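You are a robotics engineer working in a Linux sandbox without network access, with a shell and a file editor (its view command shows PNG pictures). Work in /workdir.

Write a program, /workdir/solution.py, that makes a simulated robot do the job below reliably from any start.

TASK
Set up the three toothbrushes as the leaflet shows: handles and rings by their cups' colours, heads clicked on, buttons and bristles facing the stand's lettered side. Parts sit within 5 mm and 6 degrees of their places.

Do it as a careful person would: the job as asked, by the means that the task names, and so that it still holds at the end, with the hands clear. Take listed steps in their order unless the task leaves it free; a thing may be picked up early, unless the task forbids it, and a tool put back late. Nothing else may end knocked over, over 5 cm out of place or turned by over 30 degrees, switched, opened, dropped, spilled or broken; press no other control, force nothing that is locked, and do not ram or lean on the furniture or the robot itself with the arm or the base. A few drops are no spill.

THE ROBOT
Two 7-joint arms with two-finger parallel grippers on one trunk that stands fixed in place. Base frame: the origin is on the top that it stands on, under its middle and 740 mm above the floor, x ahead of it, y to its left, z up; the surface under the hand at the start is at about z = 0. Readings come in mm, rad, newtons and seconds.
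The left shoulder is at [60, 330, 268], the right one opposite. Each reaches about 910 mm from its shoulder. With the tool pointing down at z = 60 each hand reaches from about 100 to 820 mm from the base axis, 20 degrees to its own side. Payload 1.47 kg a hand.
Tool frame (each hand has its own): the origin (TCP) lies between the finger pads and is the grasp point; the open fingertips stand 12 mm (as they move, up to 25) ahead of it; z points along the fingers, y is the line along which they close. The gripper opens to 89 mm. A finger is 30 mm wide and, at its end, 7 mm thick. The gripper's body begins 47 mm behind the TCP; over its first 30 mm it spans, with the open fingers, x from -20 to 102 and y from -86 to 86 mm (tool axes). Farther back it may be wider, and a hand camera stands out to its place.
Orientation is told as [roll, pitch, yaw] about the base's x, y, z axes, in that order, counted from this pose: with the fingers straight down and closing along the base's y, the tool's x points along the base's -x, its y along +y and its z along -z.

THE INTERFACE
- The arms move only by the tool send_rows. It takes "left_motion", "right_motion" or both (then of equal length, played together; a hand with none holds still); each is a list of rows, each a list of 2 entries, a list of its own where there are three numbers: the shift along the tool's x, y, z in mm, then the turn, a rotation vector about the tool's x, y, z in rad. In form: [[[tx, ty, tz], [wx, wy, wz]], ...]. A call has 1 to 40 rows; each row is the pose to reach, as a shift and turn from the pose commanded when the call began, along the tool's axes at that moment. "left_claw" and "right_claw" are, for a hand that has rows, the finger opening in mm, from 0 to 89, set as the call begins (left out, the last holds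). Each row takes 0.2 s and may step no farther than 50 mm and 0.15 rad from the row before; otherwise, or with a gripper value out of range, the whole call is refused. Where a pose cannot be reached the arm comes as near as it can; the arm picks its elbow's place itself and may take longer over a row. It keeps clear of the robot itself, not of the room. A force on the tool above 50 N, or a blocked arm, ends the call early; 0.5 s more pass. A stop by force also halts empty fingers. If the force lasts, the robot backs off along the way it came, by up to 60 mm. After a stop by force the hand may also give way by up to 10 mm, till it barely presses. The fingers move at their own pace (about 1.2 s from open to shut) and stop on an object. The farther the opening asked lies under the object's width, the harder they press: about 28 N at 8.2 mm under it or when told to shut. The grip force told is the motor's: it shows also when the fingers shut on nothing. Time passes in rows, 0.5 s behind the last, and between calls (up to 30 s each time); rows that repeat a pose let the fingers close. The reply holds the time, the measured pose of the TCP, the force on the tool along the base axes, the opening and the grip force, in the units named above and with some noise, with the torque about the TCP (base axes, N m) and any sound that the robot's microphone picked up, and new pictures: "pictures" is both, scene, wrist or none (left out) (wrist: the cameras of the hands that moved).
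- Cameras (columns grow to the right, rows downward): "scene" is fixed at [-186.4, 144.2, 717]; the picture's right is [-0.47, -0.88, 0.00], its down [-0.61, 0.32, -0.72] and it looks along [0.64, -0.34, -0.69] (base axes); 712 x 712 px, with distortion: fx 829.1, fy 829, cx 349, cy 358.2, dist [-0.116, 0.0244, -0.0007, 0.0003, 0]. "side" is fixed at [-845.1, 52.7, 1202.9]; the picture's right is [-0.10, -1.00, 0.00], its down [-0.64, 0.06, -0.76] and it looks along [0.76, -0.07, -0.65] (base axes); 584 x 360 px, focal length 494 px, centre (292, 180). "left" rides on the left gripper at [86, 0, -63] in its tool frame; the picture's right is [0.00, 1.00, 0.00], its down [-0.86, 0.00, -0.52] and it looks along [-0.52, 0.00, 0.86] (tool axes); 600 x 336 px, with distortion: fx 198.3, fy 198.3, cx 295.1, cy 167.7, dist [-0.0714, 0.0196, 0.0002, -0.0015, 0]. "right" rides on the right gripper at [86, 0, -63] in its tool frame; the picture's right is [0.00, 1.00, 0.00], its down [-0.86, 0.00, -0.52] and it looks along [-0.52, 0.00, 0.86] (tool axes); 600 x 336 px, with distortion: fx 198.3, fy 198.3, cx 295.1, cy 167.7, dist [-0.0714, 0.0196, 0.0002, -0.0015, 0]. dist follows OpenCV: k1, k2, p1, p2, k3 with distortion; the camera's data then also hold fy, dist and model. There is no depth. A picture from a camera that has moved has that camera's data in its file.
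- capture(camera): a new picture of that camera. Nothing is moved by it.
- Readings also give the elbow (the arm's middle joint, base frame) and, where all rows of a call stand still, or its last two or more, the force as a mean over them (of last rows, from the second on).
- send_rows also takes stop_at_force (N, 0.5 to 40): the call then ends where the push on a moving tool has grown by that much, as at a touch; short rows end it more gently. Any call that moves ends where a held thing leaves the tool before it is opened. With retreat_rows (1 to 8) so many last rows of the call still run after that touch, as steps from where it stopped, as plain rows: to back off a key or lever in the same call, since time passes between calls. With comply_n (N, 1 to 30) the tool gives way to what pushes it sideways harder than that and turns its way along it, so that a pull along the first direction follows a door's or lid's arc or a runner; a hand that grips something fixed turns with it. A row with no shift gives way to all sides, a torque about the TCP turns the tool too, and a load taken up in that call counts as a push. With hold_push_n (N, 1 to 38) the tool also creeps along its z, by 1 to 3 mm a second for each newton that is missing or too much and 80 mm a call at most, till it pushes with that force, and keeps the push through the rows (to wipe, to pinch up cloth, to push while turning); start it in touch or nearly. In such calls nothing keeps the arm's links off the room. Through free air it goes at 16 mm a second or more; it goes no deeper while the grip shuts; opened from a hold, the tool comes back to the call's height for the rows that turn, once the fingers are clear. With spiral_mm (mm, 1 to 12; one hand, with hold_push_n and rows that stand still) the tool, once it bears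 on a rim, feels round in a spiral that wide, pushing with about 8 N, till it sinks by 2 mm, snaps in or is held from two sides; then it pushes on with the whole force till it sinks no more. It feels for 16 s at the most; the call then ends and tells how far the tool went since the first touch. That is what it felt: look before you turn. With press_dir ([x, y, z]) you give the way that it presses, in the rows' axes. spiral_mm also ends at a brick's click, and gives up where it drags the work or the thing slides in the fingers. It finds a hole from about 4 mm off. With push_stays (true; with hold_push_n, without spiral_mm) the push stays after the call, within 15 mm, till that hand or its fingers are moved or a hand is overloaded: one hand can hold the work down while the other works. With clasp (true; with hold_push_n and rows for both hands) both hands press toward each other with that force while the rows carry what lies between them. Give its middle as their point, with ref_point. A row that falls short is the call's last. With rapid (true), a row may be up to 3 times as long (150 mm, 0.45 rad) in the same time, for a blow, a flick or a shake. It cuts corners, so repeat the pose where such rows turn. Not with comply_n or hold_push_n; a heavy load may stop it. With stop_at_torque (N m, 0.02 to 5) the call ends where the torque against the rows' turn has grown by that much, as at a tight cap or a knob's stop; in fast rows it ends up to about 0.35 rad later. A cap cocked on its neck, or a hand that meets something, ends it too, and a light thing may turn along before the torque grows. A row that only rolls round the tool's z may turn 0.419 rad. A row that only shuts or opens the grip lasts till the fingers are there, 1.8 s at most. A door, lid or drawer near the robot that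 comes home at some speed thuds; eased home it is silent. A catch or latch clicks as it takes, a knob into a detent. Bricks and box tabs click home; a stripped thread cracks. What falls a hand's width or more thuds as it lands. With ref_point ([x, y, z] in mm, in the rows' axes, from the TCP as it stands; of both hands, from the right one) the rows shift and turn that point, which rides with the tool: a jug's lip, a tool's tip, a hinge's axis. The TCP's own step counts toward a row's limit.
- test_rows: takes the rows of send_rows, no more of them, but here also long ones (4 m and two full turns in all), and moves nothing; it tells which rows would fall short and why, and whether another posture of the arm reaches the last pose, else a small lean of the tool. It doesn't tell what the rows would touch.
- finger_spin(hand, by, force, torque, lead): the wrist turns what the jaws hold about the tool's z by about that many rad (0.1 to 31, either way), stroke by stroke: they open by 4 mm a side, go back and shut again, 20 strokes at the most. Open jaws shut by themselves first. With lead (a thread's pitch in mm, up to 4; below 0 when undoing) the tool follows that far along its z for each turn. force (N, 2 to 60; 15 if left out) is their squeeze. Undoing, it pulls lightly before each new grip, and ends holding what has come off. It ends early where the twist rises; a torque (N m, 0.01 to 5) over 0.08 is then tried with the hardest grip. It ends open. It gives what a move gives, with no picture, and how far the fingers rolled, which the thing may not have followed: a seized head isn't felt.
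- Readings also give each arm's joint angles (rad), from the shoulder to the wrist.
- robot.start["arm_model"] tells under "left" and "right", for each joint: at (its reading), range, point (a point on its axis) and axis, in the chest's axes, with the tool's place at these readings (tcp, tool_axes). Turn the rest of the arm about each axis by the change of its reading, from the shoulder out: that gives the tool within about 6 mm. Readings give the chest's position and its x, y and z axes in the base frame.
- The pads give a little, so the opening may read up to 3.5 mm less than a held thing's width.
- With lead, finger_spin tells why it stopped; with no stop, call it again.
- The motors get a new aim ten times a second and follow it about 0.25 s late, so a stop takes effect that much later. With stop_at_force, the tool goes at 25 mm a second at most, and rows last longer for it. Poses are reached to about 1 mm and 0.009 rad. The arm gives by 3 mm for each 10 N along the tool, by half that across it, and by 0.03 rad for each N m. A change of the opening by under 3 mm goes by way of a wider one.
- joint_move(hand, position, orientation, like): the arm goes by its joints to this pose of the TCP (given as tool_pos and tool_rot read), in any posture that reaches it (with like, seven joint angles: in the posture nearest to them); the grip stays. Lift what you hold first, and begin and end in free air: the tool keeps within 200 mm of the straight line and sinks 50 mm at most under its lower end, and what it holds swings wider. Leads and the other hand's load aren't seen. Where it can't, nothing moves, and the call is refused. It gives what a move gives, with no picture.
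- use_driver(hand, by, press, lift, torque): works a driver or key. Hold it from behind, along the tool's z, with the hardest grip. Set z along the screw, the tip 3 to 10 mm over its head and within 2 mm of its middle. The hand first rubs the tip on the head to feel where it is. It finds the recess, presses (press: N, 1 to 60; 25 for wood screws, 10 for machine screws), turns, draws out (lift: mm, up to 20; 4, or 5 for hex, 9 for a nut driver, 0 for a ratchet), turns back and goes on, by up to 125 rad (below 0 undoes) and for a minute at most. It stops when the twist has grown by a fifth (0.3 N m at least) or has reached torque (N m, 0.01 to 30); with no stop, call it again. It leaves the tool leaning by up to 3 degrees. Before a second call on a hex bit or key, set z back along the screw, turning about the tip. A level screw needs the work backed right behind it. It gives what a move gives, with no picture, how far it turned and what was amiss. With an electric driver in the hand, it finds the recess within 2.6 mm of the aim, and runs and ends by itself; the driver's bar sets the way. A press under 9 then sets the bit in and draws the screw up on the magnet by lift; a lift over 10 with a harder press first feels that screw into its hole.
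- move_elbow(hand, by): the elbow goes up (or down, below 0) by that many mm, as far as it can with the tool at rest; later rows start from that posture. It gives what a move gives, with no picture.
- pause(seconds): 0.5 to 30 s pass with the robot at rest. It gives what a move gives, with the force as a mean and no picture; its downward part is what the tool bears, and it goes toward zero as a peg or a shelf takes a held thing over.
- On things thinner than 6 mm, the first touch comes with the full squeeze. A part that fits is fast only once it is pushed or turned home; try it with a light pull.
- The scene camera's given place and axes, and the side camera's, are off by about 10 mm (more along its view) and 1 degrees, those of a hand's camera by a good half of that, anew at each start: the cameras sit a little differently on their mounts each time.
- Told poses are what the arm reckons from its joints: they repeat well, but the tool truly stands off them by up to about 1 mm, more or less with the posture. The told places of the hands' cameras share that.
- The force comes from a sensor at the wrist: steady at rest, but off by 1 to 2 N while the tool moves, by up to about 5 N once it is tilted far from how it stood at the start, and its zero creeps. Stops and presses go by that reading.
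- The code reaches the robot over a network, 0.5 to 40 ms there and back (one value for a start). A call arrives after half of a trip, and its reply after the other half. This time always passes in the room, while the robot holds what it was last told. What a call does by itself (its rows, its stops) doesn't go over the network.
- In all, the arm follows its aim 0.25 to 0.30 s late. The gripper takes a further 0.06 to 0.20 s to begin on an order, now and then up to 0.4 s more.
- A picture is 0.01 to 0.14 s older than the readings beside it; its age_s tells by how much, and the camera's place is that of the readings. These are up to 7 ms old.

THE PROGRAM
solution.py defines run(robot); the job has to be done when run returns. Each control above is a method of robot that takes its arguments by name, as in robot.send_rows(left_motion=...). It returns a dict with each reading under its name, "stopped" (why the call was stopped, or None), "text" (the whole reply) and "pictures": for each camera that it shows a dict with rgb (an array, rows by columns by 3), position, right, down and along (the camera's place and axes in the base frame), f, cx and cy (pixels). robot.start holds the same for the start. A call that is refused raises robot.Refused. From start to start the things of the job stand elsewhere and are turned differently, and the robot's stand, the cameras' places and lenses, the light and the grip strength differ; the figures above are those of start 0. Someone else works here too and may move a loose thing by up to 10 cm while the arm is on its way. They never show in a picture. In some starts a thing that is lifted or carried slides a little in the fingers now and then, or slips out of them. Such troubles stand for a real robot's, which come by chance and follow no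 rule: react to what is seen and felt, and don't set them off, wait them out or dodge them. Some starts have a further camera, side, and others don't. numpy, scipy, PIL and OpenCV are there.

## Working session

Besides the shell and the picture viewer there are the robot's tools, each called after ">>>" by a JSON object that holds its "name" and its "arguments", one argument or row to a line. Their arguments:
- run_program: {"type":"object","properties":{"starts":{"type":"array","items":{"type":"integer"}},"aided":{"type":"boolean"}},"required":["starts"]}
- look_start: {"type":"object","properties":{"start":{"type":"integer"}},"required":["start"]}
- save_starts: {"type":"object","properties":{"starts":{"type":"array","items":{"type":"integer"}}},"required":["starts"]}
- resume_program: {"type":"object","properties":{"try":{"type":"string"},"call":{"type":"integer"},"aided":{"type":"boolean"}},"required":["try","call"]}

Start 0 reads:
time: 0.0
left_tool_pos: [462.7, 8.7, 316.2]
left_tool_rot: [0.0, 0.0, 0.0]
left_ft_force: [0.0, 0.0, 0.0]
left_torque: [0.0, 0.0, 0.0]
left_finger_gap: 88.8
left_grip_force: 0.0
left_joint angles: [0.471, 0.126, 0.218, 1.641, -0.028, 1.379, -2.449]
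left_elbow: [132.9, 279.7, 551.9]
right_tool_pos: [470.3, -464.6, 271.3]
right_tool_rot: [0.002, 0.0, 0.0]
right_ft_force: [0.0, 0.0, 0.0]
right_torque: [0.0, 0.0, 0.0]
right_finger_gap: 88.8
right_grip_force: 0.0
right_joint angles: [-1.187, -0.22, 0.801, 2.075, 0.169, 1.227, 2.684]
right_elbow: [84.1, -289.9, 562.0]
chest position: [0.2, -0.1, 268.1]
chest axes: [[1.0, -0.0002, 0.0], [0.0002, 1.0, 0.0], [0.0, 0.0, 1.0]]
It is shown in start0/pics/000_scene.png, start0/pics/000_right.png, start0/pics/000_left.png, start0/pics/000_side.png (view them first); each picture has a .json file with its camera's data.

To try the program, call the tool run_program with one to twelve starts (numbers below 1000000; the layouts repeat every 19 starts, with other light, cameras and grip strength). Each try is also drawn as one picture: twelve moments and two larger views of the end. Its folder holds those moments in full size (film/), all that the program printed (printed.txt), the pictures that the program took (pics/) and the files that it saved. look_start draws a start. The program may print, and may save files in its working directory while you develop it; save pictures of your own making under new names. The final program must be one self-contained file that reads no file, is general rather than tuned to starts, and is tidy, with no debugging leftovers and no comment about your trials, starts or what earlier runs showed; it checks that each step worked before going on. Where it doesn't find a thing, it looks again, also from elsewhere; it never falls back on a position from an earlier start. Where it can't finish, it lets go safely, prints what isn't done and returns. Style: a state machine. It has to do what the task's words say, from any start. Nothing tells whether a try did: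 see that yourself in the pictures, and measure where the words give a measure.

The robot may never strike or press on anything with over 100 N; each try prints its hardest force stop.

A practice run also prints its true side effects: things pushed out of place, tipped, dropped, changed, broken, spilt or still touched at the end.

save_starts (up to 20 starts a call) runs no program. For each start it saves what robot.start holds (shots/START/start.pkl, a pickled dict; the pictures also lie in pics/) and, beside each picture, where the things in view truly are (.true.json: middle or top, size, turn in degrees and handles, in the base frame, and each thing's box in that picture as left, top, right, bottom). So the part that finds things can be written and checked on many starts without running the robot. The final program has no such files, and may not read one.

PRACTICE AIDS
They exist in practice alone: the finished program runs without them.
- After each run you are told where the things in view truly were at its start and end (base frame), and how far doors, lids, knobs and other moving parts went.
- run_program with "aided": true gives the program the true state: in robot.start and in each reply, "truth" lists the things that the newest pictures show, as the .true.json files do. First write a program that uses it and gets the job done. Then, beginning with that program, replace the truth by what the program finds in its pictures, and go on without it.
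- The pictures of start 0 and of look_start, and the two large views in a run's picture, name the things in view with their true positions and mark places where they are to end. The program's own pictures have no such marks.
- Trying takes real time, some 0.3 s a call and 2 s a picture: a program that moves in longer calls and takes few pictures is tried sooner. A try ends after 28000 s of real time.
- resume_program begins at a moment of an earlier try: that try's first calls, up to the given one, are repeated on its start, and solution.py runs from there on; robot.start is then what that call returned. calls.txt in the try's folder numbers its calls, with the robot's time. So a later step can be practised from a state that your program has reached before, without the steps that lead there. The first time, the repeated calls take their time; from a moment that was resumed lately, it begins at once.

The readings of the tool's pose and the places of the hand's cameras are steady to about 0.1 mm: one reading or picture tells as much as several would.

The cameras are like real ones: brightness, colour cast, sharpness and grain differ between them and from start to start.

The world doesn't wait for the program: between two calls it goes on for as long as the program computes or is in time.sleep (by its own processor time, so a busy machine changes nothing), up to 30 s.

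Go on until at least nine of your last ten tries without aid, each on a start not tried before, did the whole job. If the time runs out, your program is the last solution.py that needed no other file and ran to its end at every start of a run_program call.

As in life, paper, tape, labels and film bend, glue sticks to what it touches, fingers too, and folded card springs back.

```bash
cd /workdir; ls -laR . | head -50; for f in start0/pics/*.json; do echo $f; cat $f; echo; done; nproc; free -g; python3 -c "import cv2, numpy, scipy; print(cv2.__version__, numpy.__version__, scipy.__version__)"
```

```text
.:
total 16
drwxr-xr-x  4 agent agent 4096 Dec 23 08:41 .
drwxr-xr-x 22 root  root  4096 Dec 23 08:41 ..
drwxr-xr-x  2 agent agent 4096 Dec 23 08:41 pics
drwxr-xr-x  3 agent agent 4096 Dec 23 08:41 start0

./pics:
total 8
drwxr-xr-x 2 agent agent 4096 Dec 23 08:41 .
drwxr-xr-x 4 agent agent 4096 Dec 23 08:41 ..

./start0:
total 12
drwxr-xr-x 3 agent agent 4096 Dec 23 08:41 .
drwxr-xr-x 4 agent agent 4096 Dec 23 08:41 ..
drwxr-xr-x 2 agent agent 4096 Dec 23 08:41 pics

./start0/pics:
total 1504
drwxr-xr-x 2 agent agent   4096 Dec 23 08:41 .
drwxr-xr-x 3 agent agent   4096 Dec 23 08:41 ..
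-rw-r--r-- 1 agent agent    271 Jan  1  1970 000_left.json
-rw-r--r-- 1 agent agent 306909 Jan  1  1970 000_left.png
-rw-r--r-- 1 agent agent    272 Jan  1  1970 000_right.json
-rw-r--r-- 1 agent agent 255604 Jan  1  1970 000_right.png
-rw-r--r-- 1 agent agent    274 Jan  1  1970 000_scene.json
-rw-r--r-- 1 agent agent 636204 Jan  1  1970 000_scene.png
-rw-r--r-- 1 agent agent    197 Jan  1  1970 000_side.json
-rw-r--r-- 1 agent agent 310404 Jan  1  1970 000_side.png
start0/pics/000_left.json
{"position": [376.3, 9.0, 380.1], "right": [0.0002, 1.0, -0.0003], "down": [0.8557, -0.0001, 0.5174], "along": [0.5174, -0.0005, -0.8557], "f": 198.3, "cx": 295.1, "cy": 167.7, "fy": 198.3, "dist": [-0.0714, 0.0196, 0.0002, -0.0015, 0], "model": "radial", "age_s": 0.036}
start0/pics/000_right.json
{"position": [384.8, -464.5, 334.0], "right": [0.0003, 1.0, 0.0009], "down": [0.8561, -0.0007, 0.5168], "along": [0.5168, 0.0007, -0.8561], "f": 198.3, "cx": 295.1, "cy": 167.7, "fy": 198.3, "dist": [-0.0714, 0.0196, 0.0002, -0.0015, 0], "model": "radial", "age_s": 0.021}
start0/pics/000_scene.json
{"position": [-186.4, 144.2, 717.0], "right": [-0.4663, -0.8846, 0.0], "down": [-0.611, 0.3221, -0.7232], "along": [0.6398, -0.3372, -0.6906], "f": 829.1, "cx": 349.0, "cy": 358.2, "fy": 829.0, "dist": [-0.116, 0.0244, -0.0007, 0.0003, 0], "model": "radial", "age_s": 0.028}
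start0/pics/000_side.json
{"position": [-845.1, 52.7, 1202.9], "right": [-0.0954, -0.9954, 0.0], "down": [-0.6433, 0.0616, -0.7631], "along": [0.7597, -0.0728, -0.6462], "f": 494.5, "cx": 292.0, "cy": 180.0, "age_s": 0.027}
2
               total        used        free      shared  buff/cache   available
Mem:               3           0           3           0           0           3
Swap:              0           0           0
4.12.0 2.3.5 1.16.1
```

View /workdir/start0/pics/000_scene.png

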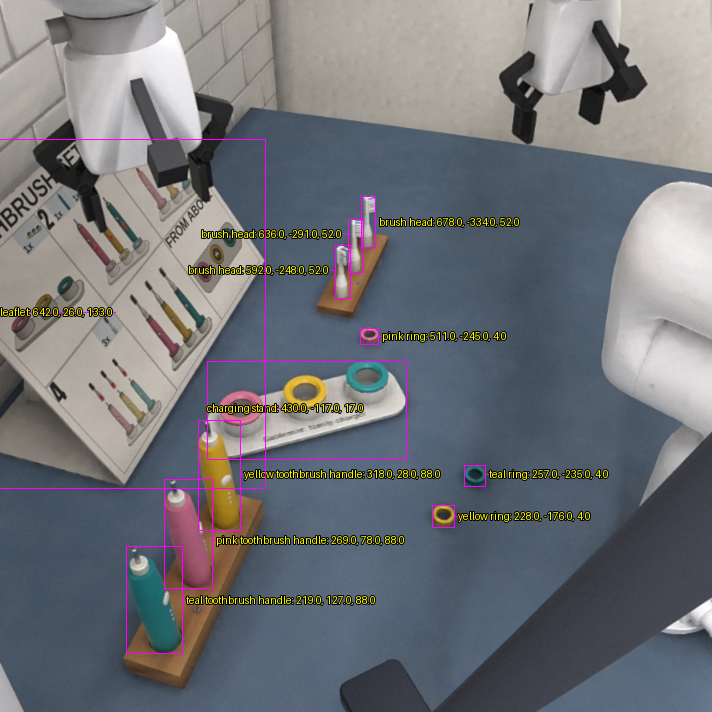

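View /workdir/start0/pics/000_right.png

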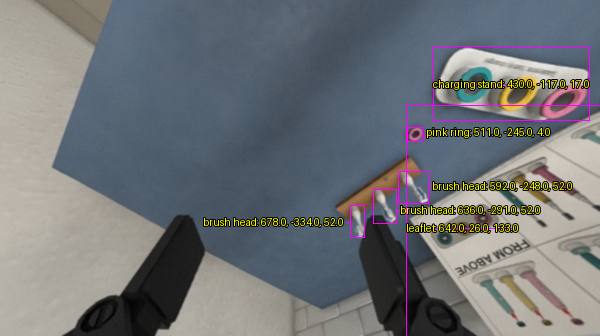

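View /workdir/start0/pics/000_left.png

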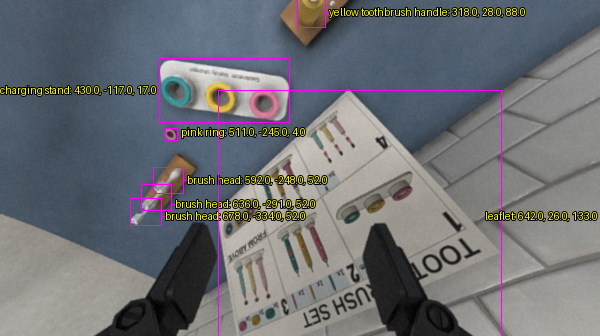

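View /workdir/start0/pics/000_side.png

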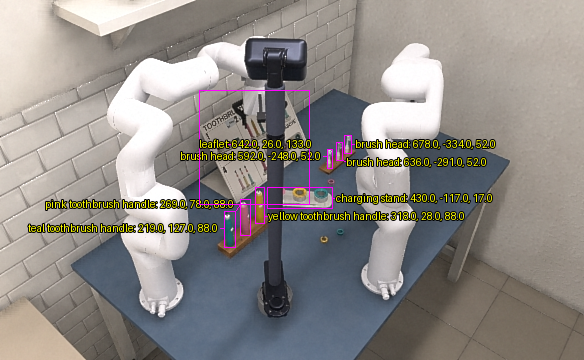

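>>> {"name": "save_starts", "arguments": {
  "starts": [0,1,2,3,4,5,6,7,8,9,10,11,12,13,14,15,16,17,18]
}}

```text
shots/0: start.pkl, pics/000_scene.true.json, pics/000_right.true.json, pics/000_left.true.json, pics/000_side.true.json
shots/1: start.pkl, pics/000_scene.true.json, pics/000_right.true.json, pics/000_left.true.json, pics/000_side.true.json
shots/2: start.pkl, pics/000_scene.true.json, pics/000_right.true.json, pics/000_left.true.json, pics/000_side.true.json
shots/3: start.pkl, pics/000_scene.true.json, pics/000_right.true.json, pics/000_left.true.json, pics/000_side.true.json
shots/4: start.pkl, pics/000_scene.true.json, pics/000_right.true.json, pics/000_left.true.json, pics/000_side.true.json
shots/5: start.pkl, pics/000_scene.true.json, pics/000_right.true.json, pics/000_left.true.json, pics/000_side.true.json
shots/6: start.pkl, pics/000_scene.true.json, pics/000_right.true.json, pics/000_left.true.json, pics/000_side.true.json
shots/7: start.pkl, pics/000_scene.true.json, pics/000_right.true.json, pics/000_left.true.json, pics/000_side.true.json
shots/8: start.pkl, pics/000_scene.true.json, pics/000_right.true.json, pics/000_left.true.json, pics/000_side.true.json
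shots/9: start.pkl, pics/000_scene.true.json, pics/000_right.true.json, pics/000_left.true.json, pics/000_side.true.json
shots/10: start.pkl, pics/000_scene.true.json, pics/000_right.true.json, pics/000_left.true.json, pics/000_side.true.json
shots/11: start.pkl, pics/000_scene.true.json, pics/000_right.true.json, pics/000_left.true.json, pics/000_side.true.json
shots/12: start.pkl, pics/000_scene.true.json, pics/000_right.true.json, pics/000_left.true.json, pics/000_side.true.json
shots/13: start.pkl, pics/000_scene.true.json, pics/000_right.true.json, pics/000_left.true.json, pics/000_side.true.json
shots/14: start.pkl, pics/000_scene.true.json, pics/000_right.true.json, pics/000_left.true.json, pics/000_side.true.json
shots/15: start.pkl, pics/000_scene.true.json, pics/000_right.true.json, pics/000_left.true.json, pics/000_side.true.json
shots/16: start.pkl, pics/000_scene.true.json, pics/000_right.true.json, pics/000_left.true.json, pics/000_side.true.json
shots/17: start.pkl, pics/000_scene.true.json, pics/000_right.true.json, pics/000_left.true.json, pics/000_side.true.json
shots/18: start.pkl, pics/000_scene.true.json, pics/000_right.true.json, pics/000_left.true.json, pics/000_side.true.json
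```

```bash
cd /workdir; ls shots/0 shots/0/pics; cat shots/0/pics/000_scene.true.json; echo; python3 -c "
import pickle
s=pickle.load(open('shots/0/start.pkl','rb'))
for k,v in s.items():
    if k=='pictures':
        for c,p in v.items(): print(c,{a:(b if a!='rgb' else b.shape) for a,b in p.items()})
    else: print(k,':',v)
"
python3 -c "
from PIL import Image
for g in range(0,19,6):
    im=Image.new('RGB',(712*3,712*2))
    for i in range(6):
        if g+i<19: im.paste(Image.open(f'shots/{g+i}/pics/000_scene.png'),((i%3)*712,(i//3)*712))
    im.save(f'/tmp/m{g}.png')
"
```

```text
shots/0:
pics
start.pkl

shots/0/pics:
000_left.json
000_left.png
000_left.true.json
000_right.json
000_right.png
000_right.true.json
000_scene.json
000_scene.png
000_scene.true.json
000_side.json
000_side.png
000_side.true.json
{"time_s": 0.0, "things": [{"name": "charging stand", "centre": [430.0, -117.0, 17.0], "size": [230.0, 80.0, 34.0], "yaw": -99.0, "tilt": 0, "foot_top_z": [0.0, 34.0], "box": [207, 361, 406, 459]}, {"name": "pink toothbrush handle", "centre": [269.0, 78.0, 88.0], "size": [28.0, 28.0, 166.0], "yaw": -15.0, "tilt": 0, "foot_top_z": [5.0, 171.0], "box": [164, 479, 212, 588]}, {"name": "pink ring", "centre": [511.0, -245.0, 4.0], "size": [23.0, 23.0, 8.0], "yaw": -56.0, "tilt": 0, "foot_top_z": [0.0, 8.0], "box": [360, 328, 378, 344]}, {"name": "yellow toothbrush handle", "centre": [318.0, 28.0, 88.0], "size": [28.0, 28.0, 166.0], "yaw": -70.0, "tilt": 0, "foot_top_z": [5.0, 171.0], "box": [198, 420, 240, 530]}, {"name": "yellow ring", "centre": [228.0, -176.0, 4.0], "size": [23.0, 23.0, 8.0], "yaw": -40.0, "tilt": 0, "foot_top_z": [0.0, 8.0], "box": [432, 505, 454, 527]}, {"name": "teal toothbrush handle", "centre": [219.0, 127.0, 88.0], "size": [28.0, 28.0, 166.0],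 "yaw": -35.0, "tilt": 0, "foot_top_z": [5.0, 171.0], "box": [126, 546, 182, 653]}, {"name": "teal ring", "centre": [257.0, -235.0, 4.0], "size": [23.0, 23.0, 8.0], "yaw": -79.0, "tilt": 0, "foot_top_z": [0.0, 8.0], "box": [464, 465, 485, 486]}, {"name": "brush head", "centre": [592.0, -248.0, 52.0], "size": [16.0, 19.0, 79.0], "yaw": -65.0, "tilt": 0, "foot_top_z": [12.0, 91.0], "box": [335, 245, 350, 298]}, {"name": "brush head", "centre": [636.0, -291.0, 52.0], "size": [16.0, 19.0, 79.0], "yaw": -30.0, "tilt": 0, "foot_top_z": [12.0, 91.0], "box": [348, 219, 363, 272]}, {"name": "brush head", "centre": [678.0, -334.0, 52.0], "size": [16.0, 19.0, 79.0], "yaw": -10.0, "tilt": 0, "foot_top_z": [12.0, 91.0], "box": [361, 196, 375, 247]}, {"name": "leaflet", "centre": [642.0, 26.0, 133.0], "size": [420.0, 193.0, 265.0], "yaw": -45.0, "tilt": 0, "foot_top_z": [0.0, 265.0], "box": [-23, 139, 265, 488]}]}
stopped : None
text : time: 0.0
left_tool_pos: [462.7, 8.7, 316.2]
left_tool_rot: [0.0, 0.0, 0.0]
left_ft_force: [0.0, 0.0, 0.0]
left_torque: [0.0, 0.0, 0.0]
left_finger_gap: 88.8
left_grip_force: 0.0
left_joint angles: [0.471, 0.126, 0.218, 1.641, -0.028, 1.379, -2.449]
left_elbow: [132.9, 279.7, 551.9]
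right_tool_pos: [470.3, -464.6, 271.3]
right_tool_rot: [0.002, 0.0, 0.0]
right_ft_force: [0.0, 0.0, 0.0]
right_torque: [0.0, 0.0, 0.0]
right_finger_gap: 88.8
right_grip_force: 0.0
right_joint angles: [-1.187, -0.22, 0.801, 2.075, 0.169, 1.227, 2.684]
right_elbow: [84.1, -289.9, 562.0]
chest position: [0.2, -0.1, 268.1]
chest axes: [[1.0, -0.0002, 0.0], [0.0002, 1.0, 0.0], [0.0, 0.0, 1.0]]
time : 0.0
left_tool_pos : [462.7, 8.7, 316.2]
left_tool_rot : [0.0, 0.0, 0.0]
left_ft_force : [0.0, 0.0, 0.0]
left_torque : [0.0, 0.0, 0.0]
left_finger_gap : 88.8
left_grip_force : 0.0
left_joint angles : [0.471, 0.126, 0.218, 1.641, -0.028, 1.379, -2.449]
left_elbow : [132.9, 279.7, 551.9]
right_tool_pos : [470.3, -464.6, 271.3]
right_tool_rot : [0.002, 0.0, 0.0]
right_ft_force : [0.0, 0.0, 0.0]
right_torque : [0.0, 0.0, 0.0]
right_finger_gap : 88.8
right_grip_force : 0.0
right_joint angles : [-1.187, -0.22, 0.801, 2.075, 0.169, 1.227, 2.684]
right_elbow : [84.1, -289.9, 562.0]
chest position : [0.2, -0.1, 268.1]
chest axes : [[1.0, -0.0002, 0.0], [0.0002, 1.0, 0.0], [0.0, 0.0, 1.0]]
scene {'position': array([-186.4,  144.2,  717. ]), 'right': array([-0.4663, -0.8846,  0.    ]), 'down': array([-0.611 ,  0.3221, -0.7232]), 'along': array([ 0.6398, -0.3372, -0.6906]), 'f': 829.1, 'cx': 349.0, 'cy': 358.2, 'fy': 829.0, 'dist': array([-0.116 ,  0.0244, -0.0007,  0.0003,  0.    ]), 'model': 'radial', 'age_s': 0.028, 'rgb': (712, 712, 3)}
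right {'position': array([ 384.8, -464.5,  334. ]), 'right': array([3.e-04, 1.e+00, 9.e-04]), 'down': array([ 8.561e-01, -7.000e-04,  5.168e-01]), 'along': array([ 5.168e-01,  7.000e-04, -8.561e-01]), 'f': 198.3, 'cx': 295.1, 'cy': 167.7, 'fy': 198.3, 'dist': array([-0.0714,  0.0196,  0.0002, -0.0015,  0.    ]), 'model': 'radial', 'age_s': 0.021, 'rgb': (336, 600, 3)}
left {'position': array([376.3,   9. , 380.1]), 'right': array([ 2.e-04,  1.e+00, -3.e-04]), 'down': array([ 8.557e-01, -1.000e-04,  5.174e-01]), 'along': array([ 5.174e-01, -5.000e-04, -8.557e-01]), 'f': 198.3, 'cx': 295.1, 'cy': 167.7, 'fy': 198.3, 'dist': array([-0.0714,  0.0196,  0.0002, -0.0015,  0.    ]), 'model': 'radial', 'age_s': 0.036, 'rgb': (336, 600, 3)}
side {'position': array([-845.1,   52.7, 1202.9]), 'right': array([-0.0954, -0.9954,  0.    ]), 'down': array([-0.6433,  0.0616, -0.7631]), 'along': array([ 0.7597, -0.0728, -0.6462]), 'f': 494.5, 'cx': 292.0, 'cy': 180.0, 'age_s': 0.027, 'rgb': (360, 584, 3)}
arm_model : {'left': {'at': [0.47159, 0.12566, 0.21817, 1.64009, -0.02775, 1.37881, -2.44887], 'range': [[-3.05433, 3.05433], [-2.02458, 2.05949], [-3.05433, 3.05433], [-0.05236, 3.15905], [-3.05433, 3.05433], [-1.65806, 3.10669], [-3.05433, 3.05433]], 'point': [[60.0, 330.0, 0.0], [60.0, 330.0, 0.0], [92.7, 313.3, 290.7], [132.9, 280.1, 284.3], [404.2, 57.4, 295.0], [404.2, 57.4, 295.0], [462.6, 8.8, 198.1]], 'axis': [[0.0, 0.0, -1.0], [0.4543, 0.8909, 0.0], [-0.1117, 0.0569, -0.9921], [0.6348, 0.7722, -0.0271], [-0.755, 0.6274, 0.1907], [0.6391, 0.7691, 0.0001], [-0.0002, 0.0, 1.0]], 'slides': [False, False, False, False, False, False, False], 'tcp': [462.7, 8.8, 48.3], 'tool_axes': [[-1.0, 0.0006, -0.0002], [0.0006, 1.0, 0.0], [0.0002, 0.0, -1.0]]}, 'right': {'at': [-1.18752, -0.22078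, 0.80041, 2.07467, 0.1686, 1.22732, 2.68519], 'range': [[-3.05433, 3.05433], [-2.02458, 2.05949], [-3.05433, 3.05433], [-0.05236, 3.15905], [-3.05433, 3.05433], [-1.65806, 3.10669], [-3.05433, 3.05433]], 'point': [[60.0, -330.0, 0.0], [60.0, -330.0, 0.0], [36.0, -270.5, 285.9], [84.3, -289.5, 293.9], [402.5, -431.4, 250.2], [402.5, -431.4, 250.2], [470.7, -464.8, 153.2]], 'axis': [[0.0, 0.0, 1.0], [0.9275, 0.3739, 0.0], [-0.0819, 0.203, 0.9757], [0.384, 0.9099, -0.1571], [0.8449, -0.4149, -0.3376], [0.4411, 0.8975, 0.0008], [-0.0005, 0.0011, -1.0]], 'slides': [False, False, False, False, False, False, False], 'tcp': [470.6, -464.6, 3.4], 'tool_axes': [[-1.0, 0.0004, 0.0005], [0.0004, 1.0, 0.0011], [-0.0005, 0.0011, -1.0]]}}
```

View /tmp/m0.png

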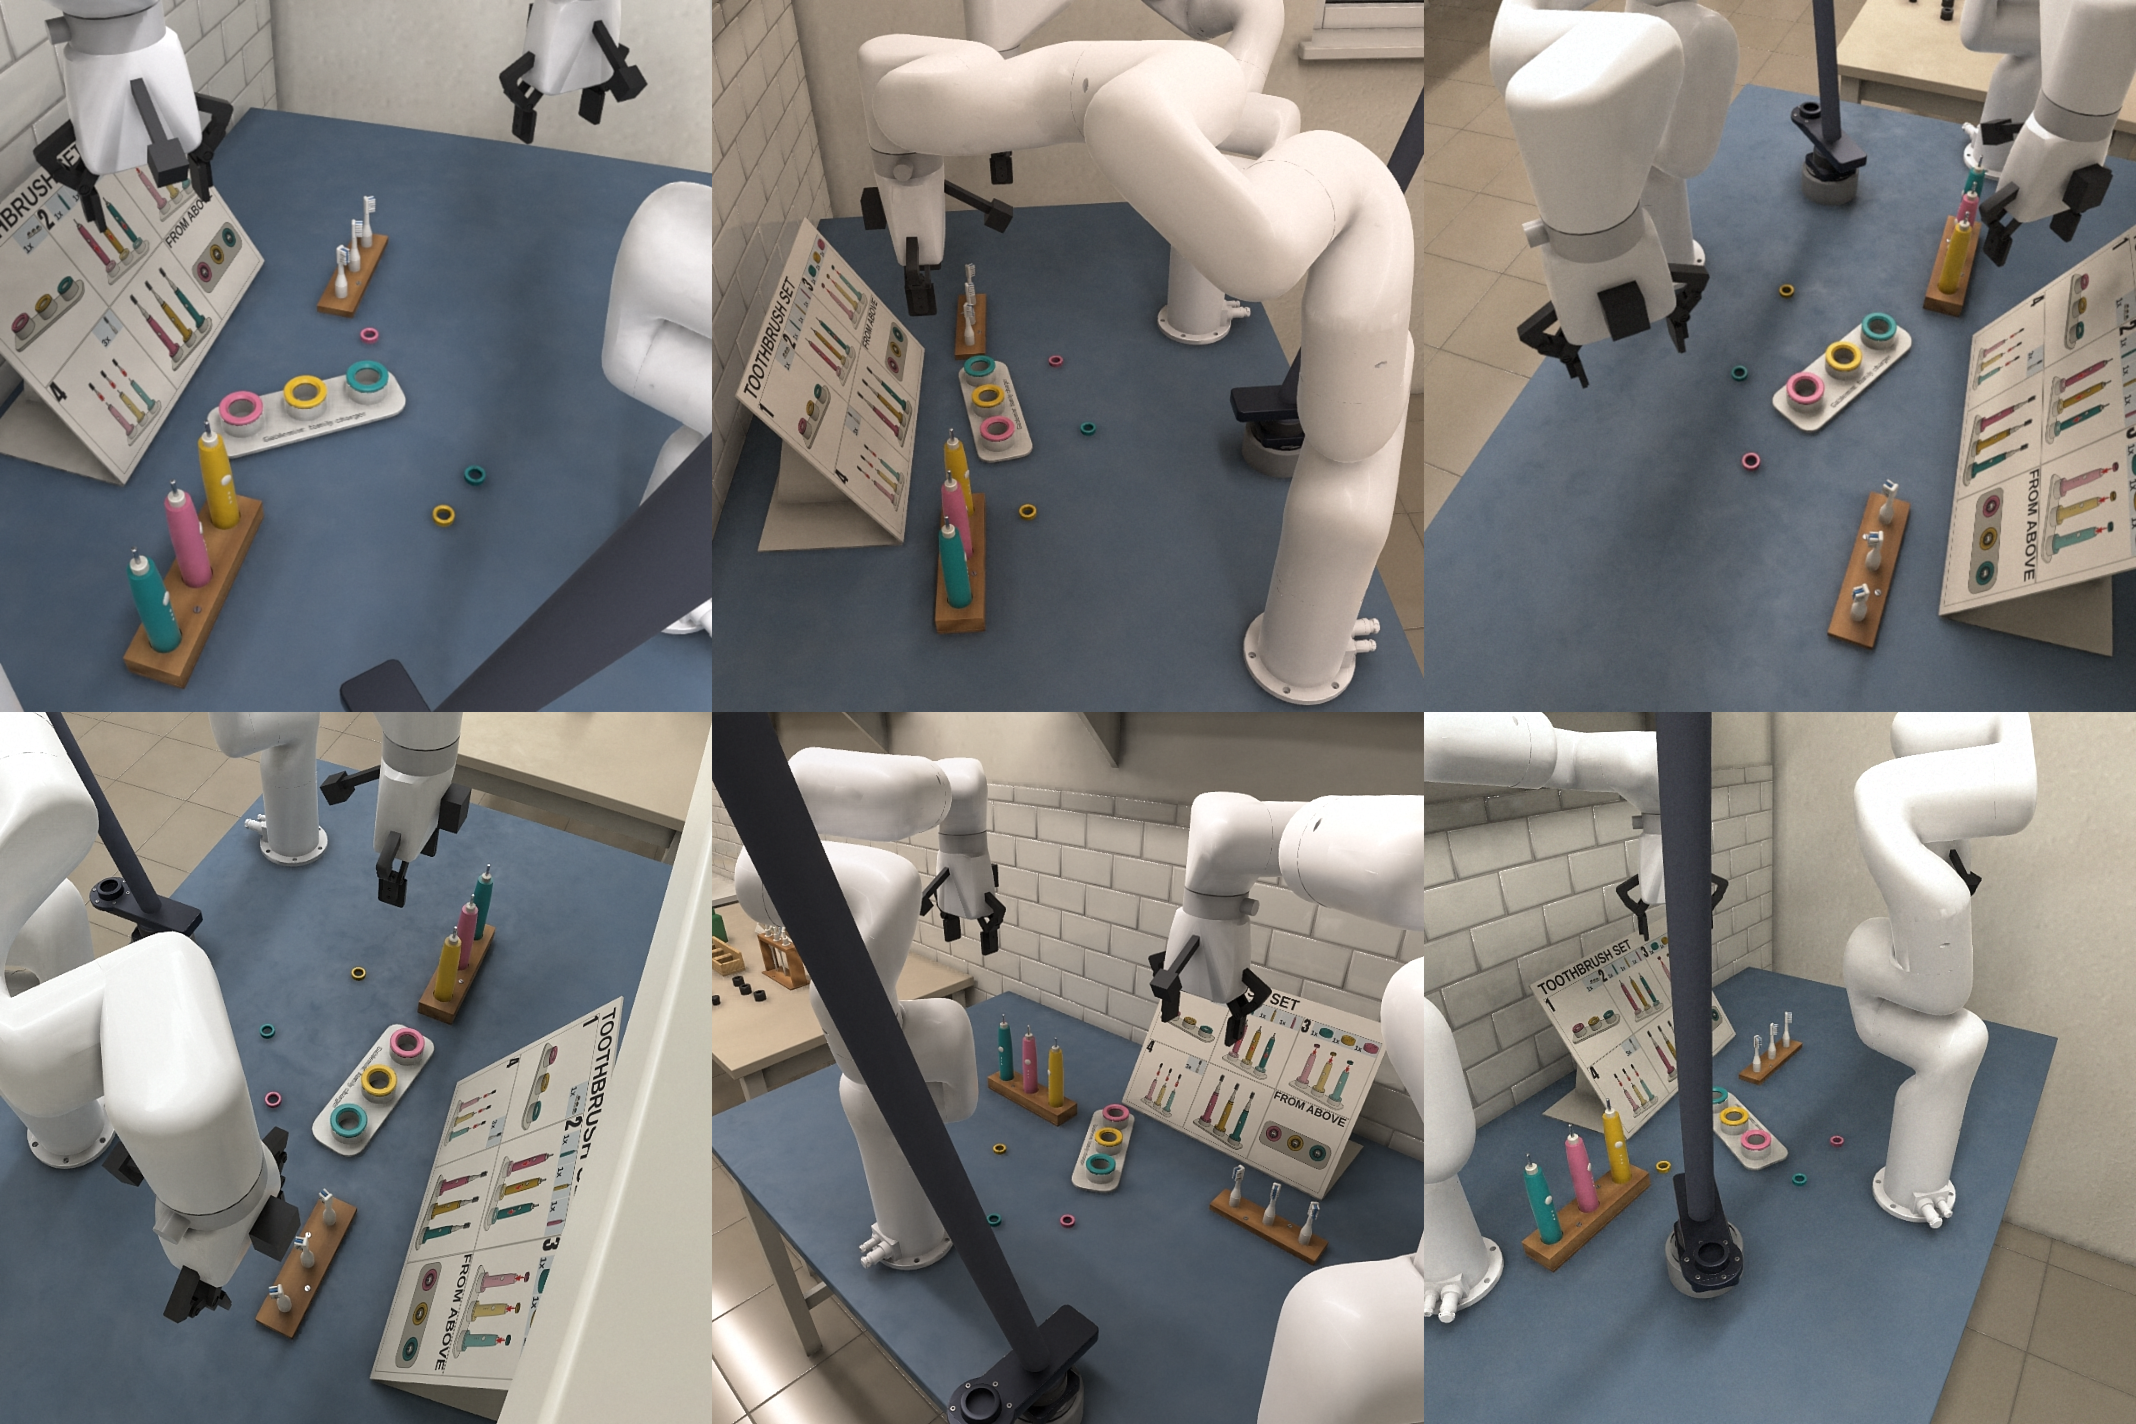

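View /tmp/m6.png

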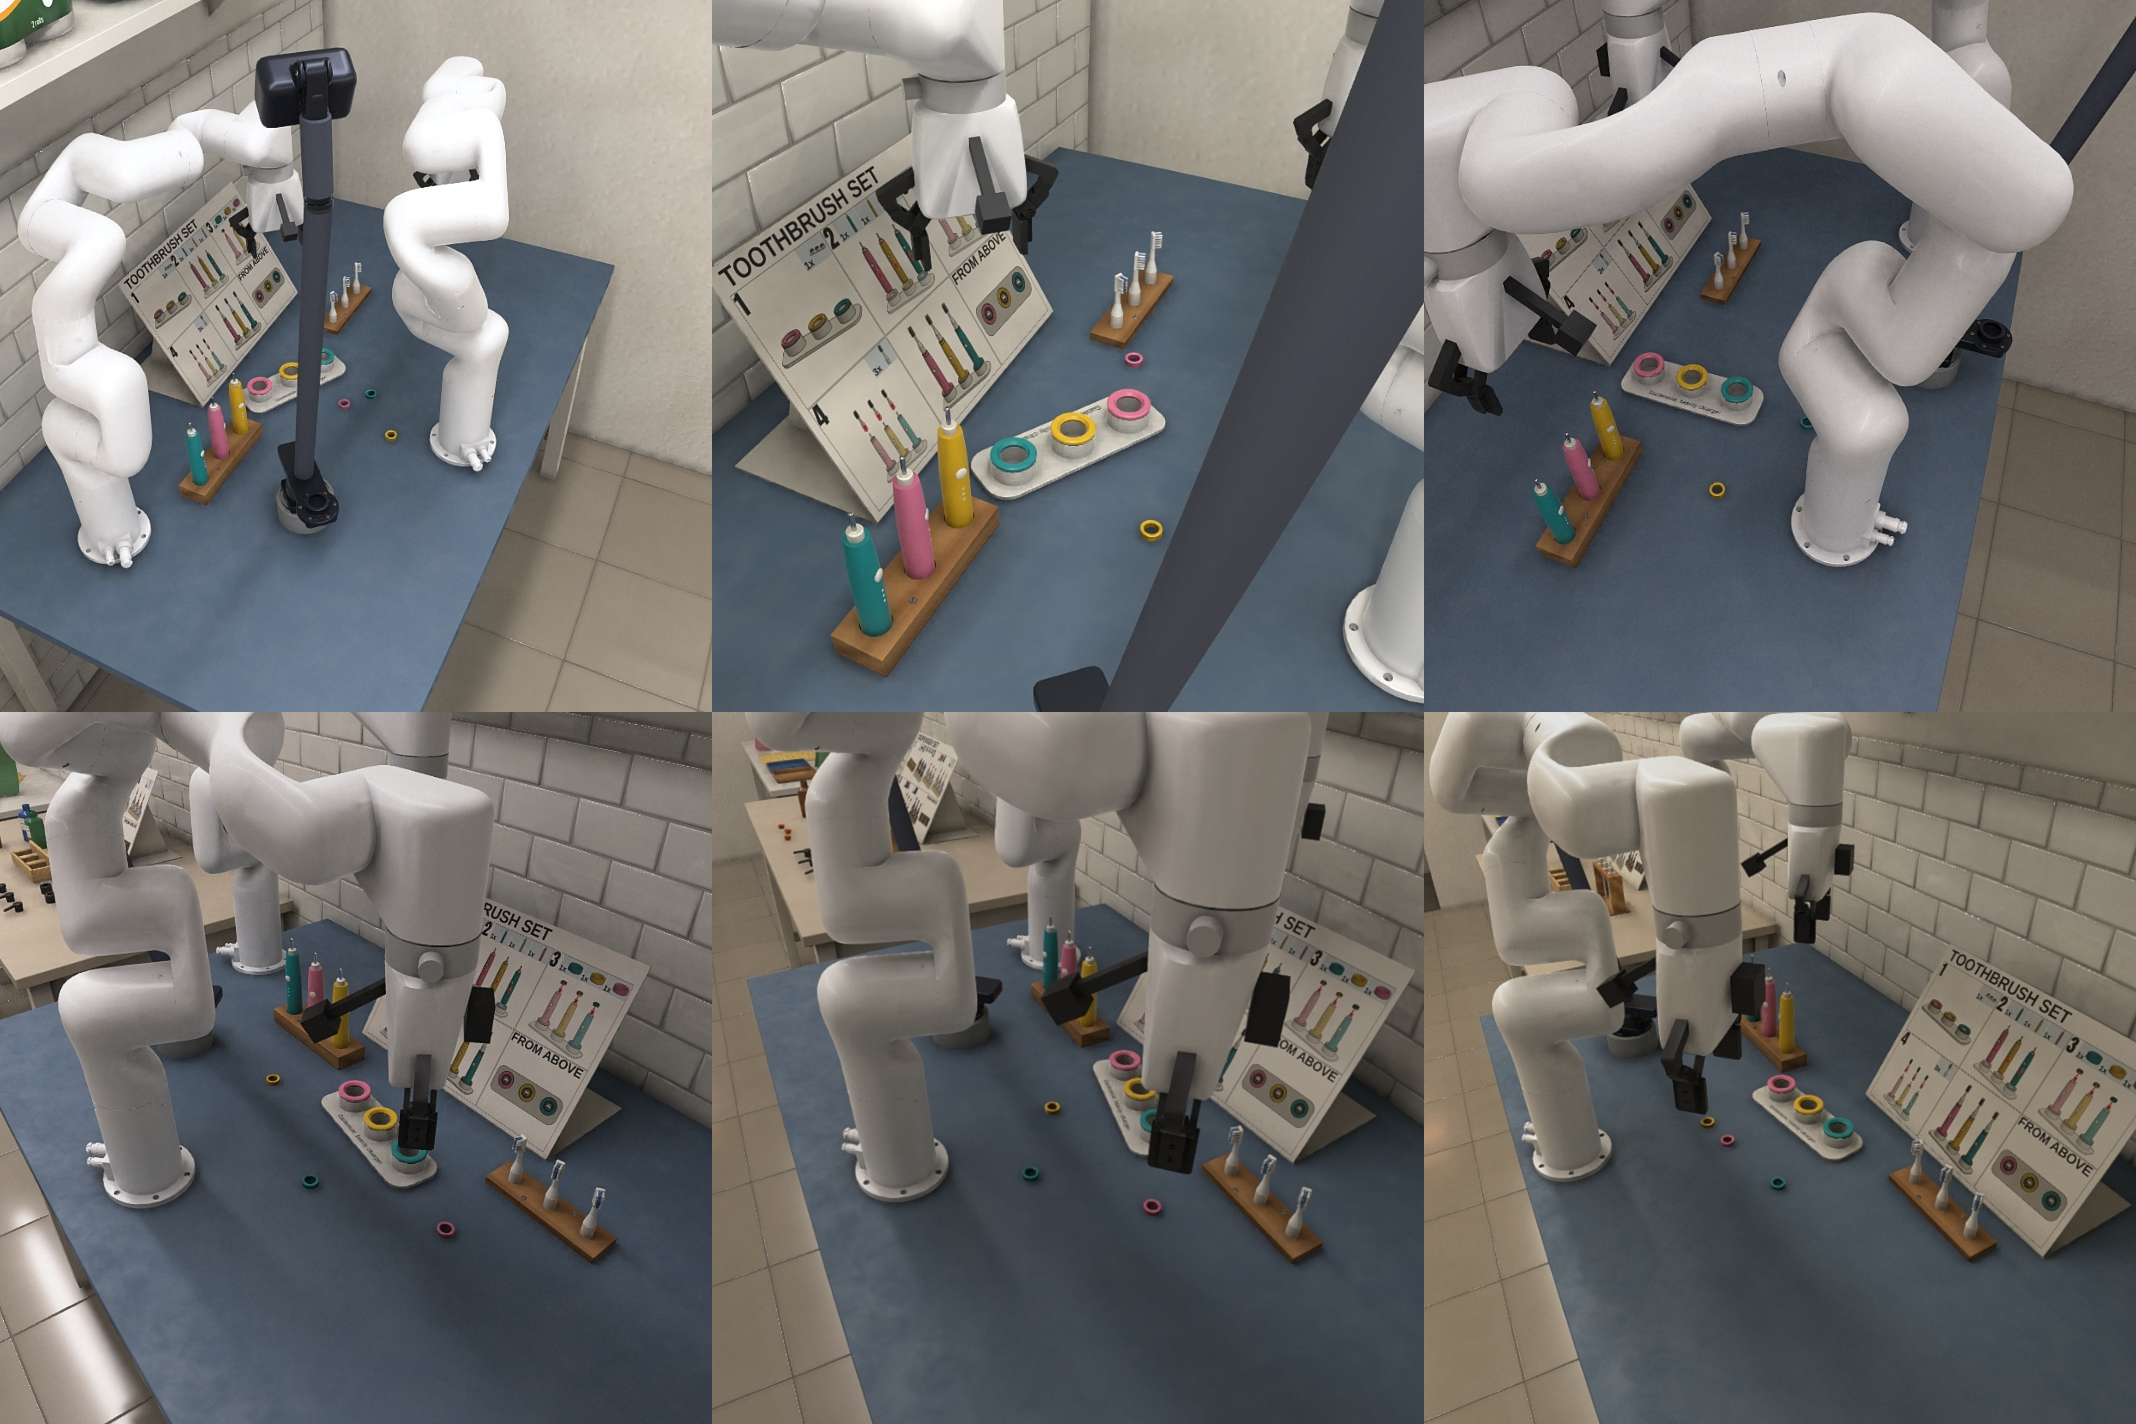

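```bash
cd /workdir; python3 -c "
import json,pickle,glob
for i in range(19):
    s=pickle.load(open(f'shots/{i}/start.pkl','rb'))
    T={}
    for f in glob.glob(f'shots/{i}/pics/*.true.json'):
        for t in json.load(open(f))['things']:
            T[(t['name'],tuple(t['centre']))]=t
    print('--',i,list(s['pictures']),s['left_tool_pos'],s['right_tool_pos'],s['chest position'], s['pictures']['left']['f'], s['pictures']['left']['rgb'].shape, s['pictures']['scene']['rgb'].shape, s['pictures']['scene']['position'])
    print('   '+' | '.join(f\"{k[0].replace('toothbrush ','').replace('charging ','').replace('brush ','')} {int(k[1][0])},{int(k[1][1])} {int(t['yaw'])}\" + (f\" tilt{t['tilt']}\" if t['tilt'] else '') for k,t in sorted(T.items())))
"
```

```text
-- 0 ['scene', 'right', 'left', 'side'] [462.7, 8.7, 316.2] [470.3, -464.6, 271.3] [0.2, -0.1, 268.1] 198.3 (336, 600, 3) (712, 712, 3) [-186.4  144.2  717. ]
   head 592,-248 -65 | head 636,-291 -30 | head 678,-334 -10 | stand 430,-117 -99 | leaflet 642,26 -45 | pink ring 511,-245 -56 | pink handle 269,78 -15 | teal ring 257,-235 -79 | teal handle 219,127 -35 | yellow ring 228,-176 -40 | yellow handle 318,28 -70
-- 1 ['scene', 'right', 'left', 'side'] [462.7, 10.2, 326.6] [370.8, -328.2, 320.4] [0.2, 0.1, 268.0] 198.3 (336, 600, 3) (712, 712, 3) [354.2 866.7 863.8]
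   head 443,-355 -75 | head 443,-294 -110 | head 444,-416 -55 | stand 407,-133 -80 | leaflet 619,-85 -90 | pink ring 305,-241 166 | pink handle 445,165 -60 | teal ring 266,-74 54 | teal handle 445,235 -80 | yellow ring 361,84 60 | yellow handle 445,95 -115
-- 2 ['scene', 'right', 'left', 'side'] [462.6, -13.4, 255.1] [428.1, -466.4, 255.7] [0.0, 0.0, 267.9] 198.3 (336, 600, 3) (712, 712, 3) [ 856.6 -518.6  755.8]
   head 592,-248 -65 | head 636,-291 -30 | head 678,-334 -10 | stand 375,-178 109 | leaflet 622,-42 -41 | pink ring 451,-356 159 | pink handle 269,78 -15 | teal ring 317,-313 131 | teal handle 219,127 -35 | yellow ring 202,-184 -162 | yellow handle 318,28 -70
-- 3 ['scene', 'right', 'left', 'side'] [389.8, 37.7, 296.9] [433.1, -428.7, 266.5] [-0.1, 0.1, 268.1] 198.3 (336, 600, 3) (712, 712, 3) [ 597.  -561.4  839.3]
   head 443,-355 -75 | head 443,-294 -110 | head 444,-416 -55 | stand 414,-88 -98 | leaflet 640,-225 -83 | pink ring 293,-169 -138 | pink handle 445,165 -60 | teal ring 228,-68 -14 | teal handle 445,235 -80 | yellow ring 304,93 -102 | yellow handle 445,95 -115
-- 4 ['scene', 'right', 'left', 'side'] [355.6, 505.1, 353.5] [384.8, 72.8, 335.5] [-0.0, 0.2, 268.1] 198.3 (336, 600, 3) (712, 712, 3) [-265.  -277.8  683.8]
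   head 443,-55 -75 | head 443,6 -110 | head 444,-116 -55 | stand 424,255 -151 | leaflet 655,114 -90 | pink ring 245,181 -178 | pink handle 445,465 -60 | teal ring 168,267 -50 | teal handle 445,535 -80 | yellow ring 294,392 -30 | yellow handle 445,395 -115
-- 5 ['scene', 'right', 'left', 'side'] [389.9, -33.4, 335.5] [404.8, -496.5, 317.4] [0.2, -0.0, 268.0] 198.3 (336, 600, 3) (712, 712, 3) [-505.8   45.6  609. ]
   head 451,-178 -65 | head 494,-221 -30 | head 537,-263 -10 | stand 286,-102 17 | leaflet 522,35 -38 | pink ring 206,-258 -79 | pink handle 127,148 -15 | teal ring 130,-168 131 | teal handle 78,198 -35 | yellow ring 213,35 -40 | yellow handle 177,99 -70
-- 6 ['scene', 'right', 'left', 'side'] [383.8, -76.5, 306.8] [387.9, -437.1, 328.1] [0.1, 0.0, 268.0] 198.3 (336, 600, 3) (712, 712, 3) [-952.7  226.7 1184.8]
   head 486,-213 -65 | head 529,-256 -30 | head 572,-299 -10 | stand 331,-74 -74 | leaflet 540,43 -43 | pink ring 234,-151 -110 | pink handle 163,113 -15 | teal ring 243,-211 102 | teal handle 113,163 -35 | yellow ring 120,-207 0 | yellow handle 212,64 -70
-- 7 ['scene', 'right', 'left', 'side'] [461.4, -34.6, 245.5] [447.3, -459.2, 267.3] [0.1, 0.1, 268.0] 198.3 (336, 600, 3) (712, 712, 3) [-252.   127.5  662.4]
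   head 593,-248 -65 | head 636,-291 -30 | head 679,-334 -10 | stand 408,-119 104 | leaflet 574,33 -43 | pink ring 527,-245 104 | pink handle 269,78 -15 | teal ring 342,-274 -29 | teal handle 219,127 -35 | yellow ring 260,-155 125 | yellow handle 318,28 -70
-- 8 ['scene', 'right', 'left', 'side'] [384.3, 454.5, 347.8] [462.6, 9.0, 346.3] [-0.0, 0.0, 268.0] 198.3 (336, 600, 3) (712, 712, 3) [ 11.9 750.5 840.9]
   head 393,-105 -75 | head 393,-44 -110 | head 394,-166 -55 | stand 345,186 -179 | leaflet 590,-25 -90 | pink ring 207,81 34 | pink handle 395,415 -60 | teal ring 151,182 45 | teal handle 395,485 -80 | yellow ring 235,339 31 | yellow handle 395,345 -115
-- 9 ['scene', 'right', 'left', 'side'] [387.8, -54.1, 328.0] [419.5, -452.6, 266.3] [-0.0, 0.0, 268.0] 198.3 (336, 600, 3) (712, 712, 3) [ 408.4 -951.8  659.4]
   head 557,-284 -65 | head 600,-327 -30 | head 643,-369 -10 | stand 363,-204 -53 | leaflet 527,-12 -45 | pink ring 467,-375 19 | pink handle 233,42 -15 | teal ring 283,-313 -30 | teal handle 184,92 -35 | yellow ring 182,-93 -45 | yellow handle 283,-7 -70
-- 10 ['scene', 'right', 'left', 'side'] [462.6, -13.1, 324.7] [427.4, -485.7, 323.2] [0.0, 0.1, 268.0] 198.3 (336, 600, 3) (712, 712, 3) [ 443.3 -859.7  645.4]
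   head 486,-213 -65 | head 529,-256 -30 | head 572,-299 -10 | stand 333,-100 -60 | leaflet 475,48 -41 | pink ring 399,-298 -14 | pink handle 163,113 -15 | teal ring 231,-289 -174 | teal handle 113,163 -35 | yellow ring 217,-149 109 | yellow handle 212,64 -70
-- 11 ['scene', 'right', 'left', 'side'] [385.4, -69.8, 327.0] [377.2, -471.9, 317.5] [0.0, 0.1, 267.9] 198.3 (336, 600, 3) (712, 712, 3) [ 593.  -935.3  657.3]
   head 592,-248 -65 | head 636,-291 -30 | head 678,-334 -10 | stand 398,-138 -37 | leaflet 700,-124 -45 | pink ring 290,-230 74 | pink handle 269,78 -15 | teal ring 397,-301 -104 | teal handle 219,127 -35 | yellow ring 241,-195 -163 | yellow handle 318,28 -70
-- 12 ['scene', 'right', 'left', 'side'] [462.1, -13.3, 261.8] [366.7, -544.5, 319.0] [-0.2, 0.0, 267.9] 198.3 (336, 600, 3) (712, 712, 3) [ 551. -734.  846.]
   head 592,-319 -65 | head 636,-362 -30 | head 678,-405 -10 | stand 458,-207 -67 | leaflet 639,-93 -49 | pink ring 349,-271 -145 | pink handle 269,7 -15 | teal ring 321,-234 85 | teal handle 219,57 -35 | yellow ring 187,-232 -174 | yellow handle 318,-42 -70
-- 13 ['scene', 'right', 'left', 'side'] [386.4, -63.3, 321.4] [408.1, -493.3, 275.3] [0.0, -0.0, 267.9] 198.3 (336, 600, 3) (712, 712, 3) [ 805.5 -425.6  817.7]
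   head 557,-284 -65 | head 600,-327 -30 | head 643,-369 -10 | stand 390,-155 -25 | leaflet 564,20 -46 | pink ring 490,-294 122 | pink handle 233,42 -15 | teal ring 317,-265 120 | teal handle 184,92 -35 | yellow ring 172,-335 -73 | yellow handle 283,-7 -70
-- 14 ['scene', 'right', 'left', 'side'] [434.8, 341.0, 289.2] [385.4, -72.9, 300.2] [0.2, 0.1, 268.0] 198.3 (336, 600, 3) (712, 712, 3) [624.1 954.8 940.9]
   head 443,-155 -75 | head 443,-94 -110 | head 444,-216 -55 | stand 430,109 -80 | leaflet 631,109 -88 | pink ring 142,63 93 | pink handle 445,365 -60 | teal ring 209,232 104 | teal handle 445,435 -80 | yellow ring 374,267 -167 | yellow handle 445,295 -115
-- 15 ['scene', 'right', 'left', 'side'] [438.1, 468.9, 331.4] [389.7, 39.2, 296.0] [-0.1, -0.1, 268.0] 198.3 (336, 600, 3) (712, 712, 3) [ -69.6 -113.4  855.4]
   head 443,-55 -75 | head 443,6 -110 | head 444,-116 -55 | stand 420,209 -93 | leaflet 616,97 -98 | pink ring 264,140 -44 | pink handle 445,465 -60 | teal ring 282,380 17 | teal handle 445,535 -80 | yellow ring 340,361 16 | yellow handle 445,395 -115
-- 16 ['scene', 'right', 'left', 'side'] [416.0, 487.8, 254.4] [387.8, 55.4, 301.1] [0.1, -0.1, 268.2] 198.3 (336, 600, 3) (712, 712, 3) [ 569.6 -483.   639. ]
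   head 443,-55 -75 | head 443,6 -110 | head 444,-116 -55 | stand 408,214 -70 | leaflet 623,58 -86 | pink ring 128,142 76 | pink handle 445,465 -60 | teal ring 225,198 -17 | teal handle 445,535 -80 | yellow ring 235,296 -92 | yellow handle 445,395 -115
-- 17 ['scene', 'right', 'left', 'side'] [462.6, -8.2, 271.3] [415.2, -488.0, 290.6] [0.1, 0.0, 268.1] 198.3 (336, 600, 3) (712, 712, 3) [ 479.9 -944.1  617.3]
   head 486,-213 -65 | head 530,-256 -30 | head 572,-299 -10 | stand 247,-135 160 | leaflet 615,-56 -48 | pink ring 334,-297 153 | pink handle 163,113 -15 | teal ring 267,-332 -46 | teal handle 113,163 -35 | yellow ring 209,-327 34 | yellow handle 212,64 -70
-- 18 ['scene', 'right', 'left', 'side'] [462.6, 11.3, 325.7] [235.4, -690.1, 311.4] [0.0, -0.1, 268.2] 198.3 (336, 600, 3) (712, 712, 3) [ 280.4 -799.2  932.4]
   head 443,-355 -75 | head 443,-294 -110 | head 444,-416 -55 | stand 385,-90 -132 | leaflet 651,-262 -93 | pink ring 268,-295 -164 | pink handle 445,165 -60 | teal ring 211,-21 -96 | teal handle 445,235 -80 | yellow ring 256,102 -172 | yellow handle 445,95 -115
```

```bash
mkdir -p /workdir/dev; cd /workdir; cat > dev/lib0.py <<'EOF'
import numpy as np, cv2, pickle
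from scipy.spatial.transform import Rotation as Rot
R0=np.diag([-1.,1.,-1.])
def rz(a): return Rot.from_euler('z',a).as_matrix()
def ry(a): return Rot.from_euler('y',a).as_matrix()
def ori(yaw,lean=0.):
    # yaw about base z; lean>0 tips the fingers toward the heading
    return rz(np.radians(yaw))@ry(-np.radians(lean))@R0
class Arm:
    def __init__(s,robot,name):
        s.r=robot; s.n=name; s.upd(robot.start)
    def upd(s,rep):
        s.rep=rep
        s.p=np.array(rep[s.n+'_tool_pos'],float)
        s.R=Rot.from_euler('xyz',rep[s.n+'_tool_rot']).as_matrix()@R0
        return rep
    def rows(s,p,R,step=40,astep=0.14):
        d=s.R.T@(np.array(p,float)-s.p); w=Rot.from_matrix(s.R.T@R).as_rotvec()
        n=int(max(1,np.ceil(np.linalg.norm(d)/step),np.ceil(np.linalg.norm(w)/astep)))
        return [[(d*k/n).tolist(),(w*k/n).tolist()] for k in range(1,n+1)]
    def go(s,p,R=None,claw=None,step=40,hold=0,**kw):
        R=s.R if R is None else R
        rows=s.rows(p,R,step)
        rows+= [rows[-1]]*hold
        a={s.n+'_motion':rows}
        if claw is not None: a[s.n+'_claw']=claw
        rep=s.upd(s.r.send_rows(**a,**kw))
        print(s.n,'go',np.round(p,1),'->',s.p,np.round(np.degrees(np.linalg.norm(Rot.from_matrix(s.R.T@R).as_rotvec())),2),'F',rep[s.n+'_ft_force'],'gap',rep[s.n+'_finger_gap'],rep[s.n+'_grip_force'],rep['stopped'])
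        return rep
    def campose(s,campos,R):
        return np.array(campos,float)-R@np.array([86,0,-63.])
    def look(s,target,yaw,lean,dist):
        R=ori(yaw,lean); al=R@np.array([-.5174,0,.8557])
        return s.campose(np.array(target)-al*dist,R),R
    def snap(s):
        return s.r.capture(camera=s.n)
EOF
cat dev/lib0.py > solution.py; cat >> solution.py <<'EOF'
def run(robot):
    L=Arm(robot,'left'); Rr=Arm(robot,'right')
    print([m for m in dir(robot) if not m.startswith('_')])
    # leaflet
    p,R=L.look([615,0,133],45,25,230); L.go([380,-40,340]); L.go(p,R); r=L.snap(); print(r['text']); print(r.keys())
    L.go([300,-20,340],ori(0))
    p,R=L.look([430,-117,20],0,-20,180); L.go(p+[0,0,120],R); L.go(p,R); L.snap()
    L.go(p+[0,0,170],R)
    L.go([269,78,300],ori(45)); L.snap()
    L.go([269,78,200],ori(45)); L.snap()
    p,R=Rr.look([636,-291,60],45,0,170); Rr.go(p+[0,0,100],R); Rr.go([636,-291,120],R); Rr.snap()
    Rr.go([511,-245,120],ori(0)); Rr.go([511,-245,50],ori(0)); Rr.snap()
    Rr.go([511,-245,220],ori(0))
EOF
```

```text
(no output)
```

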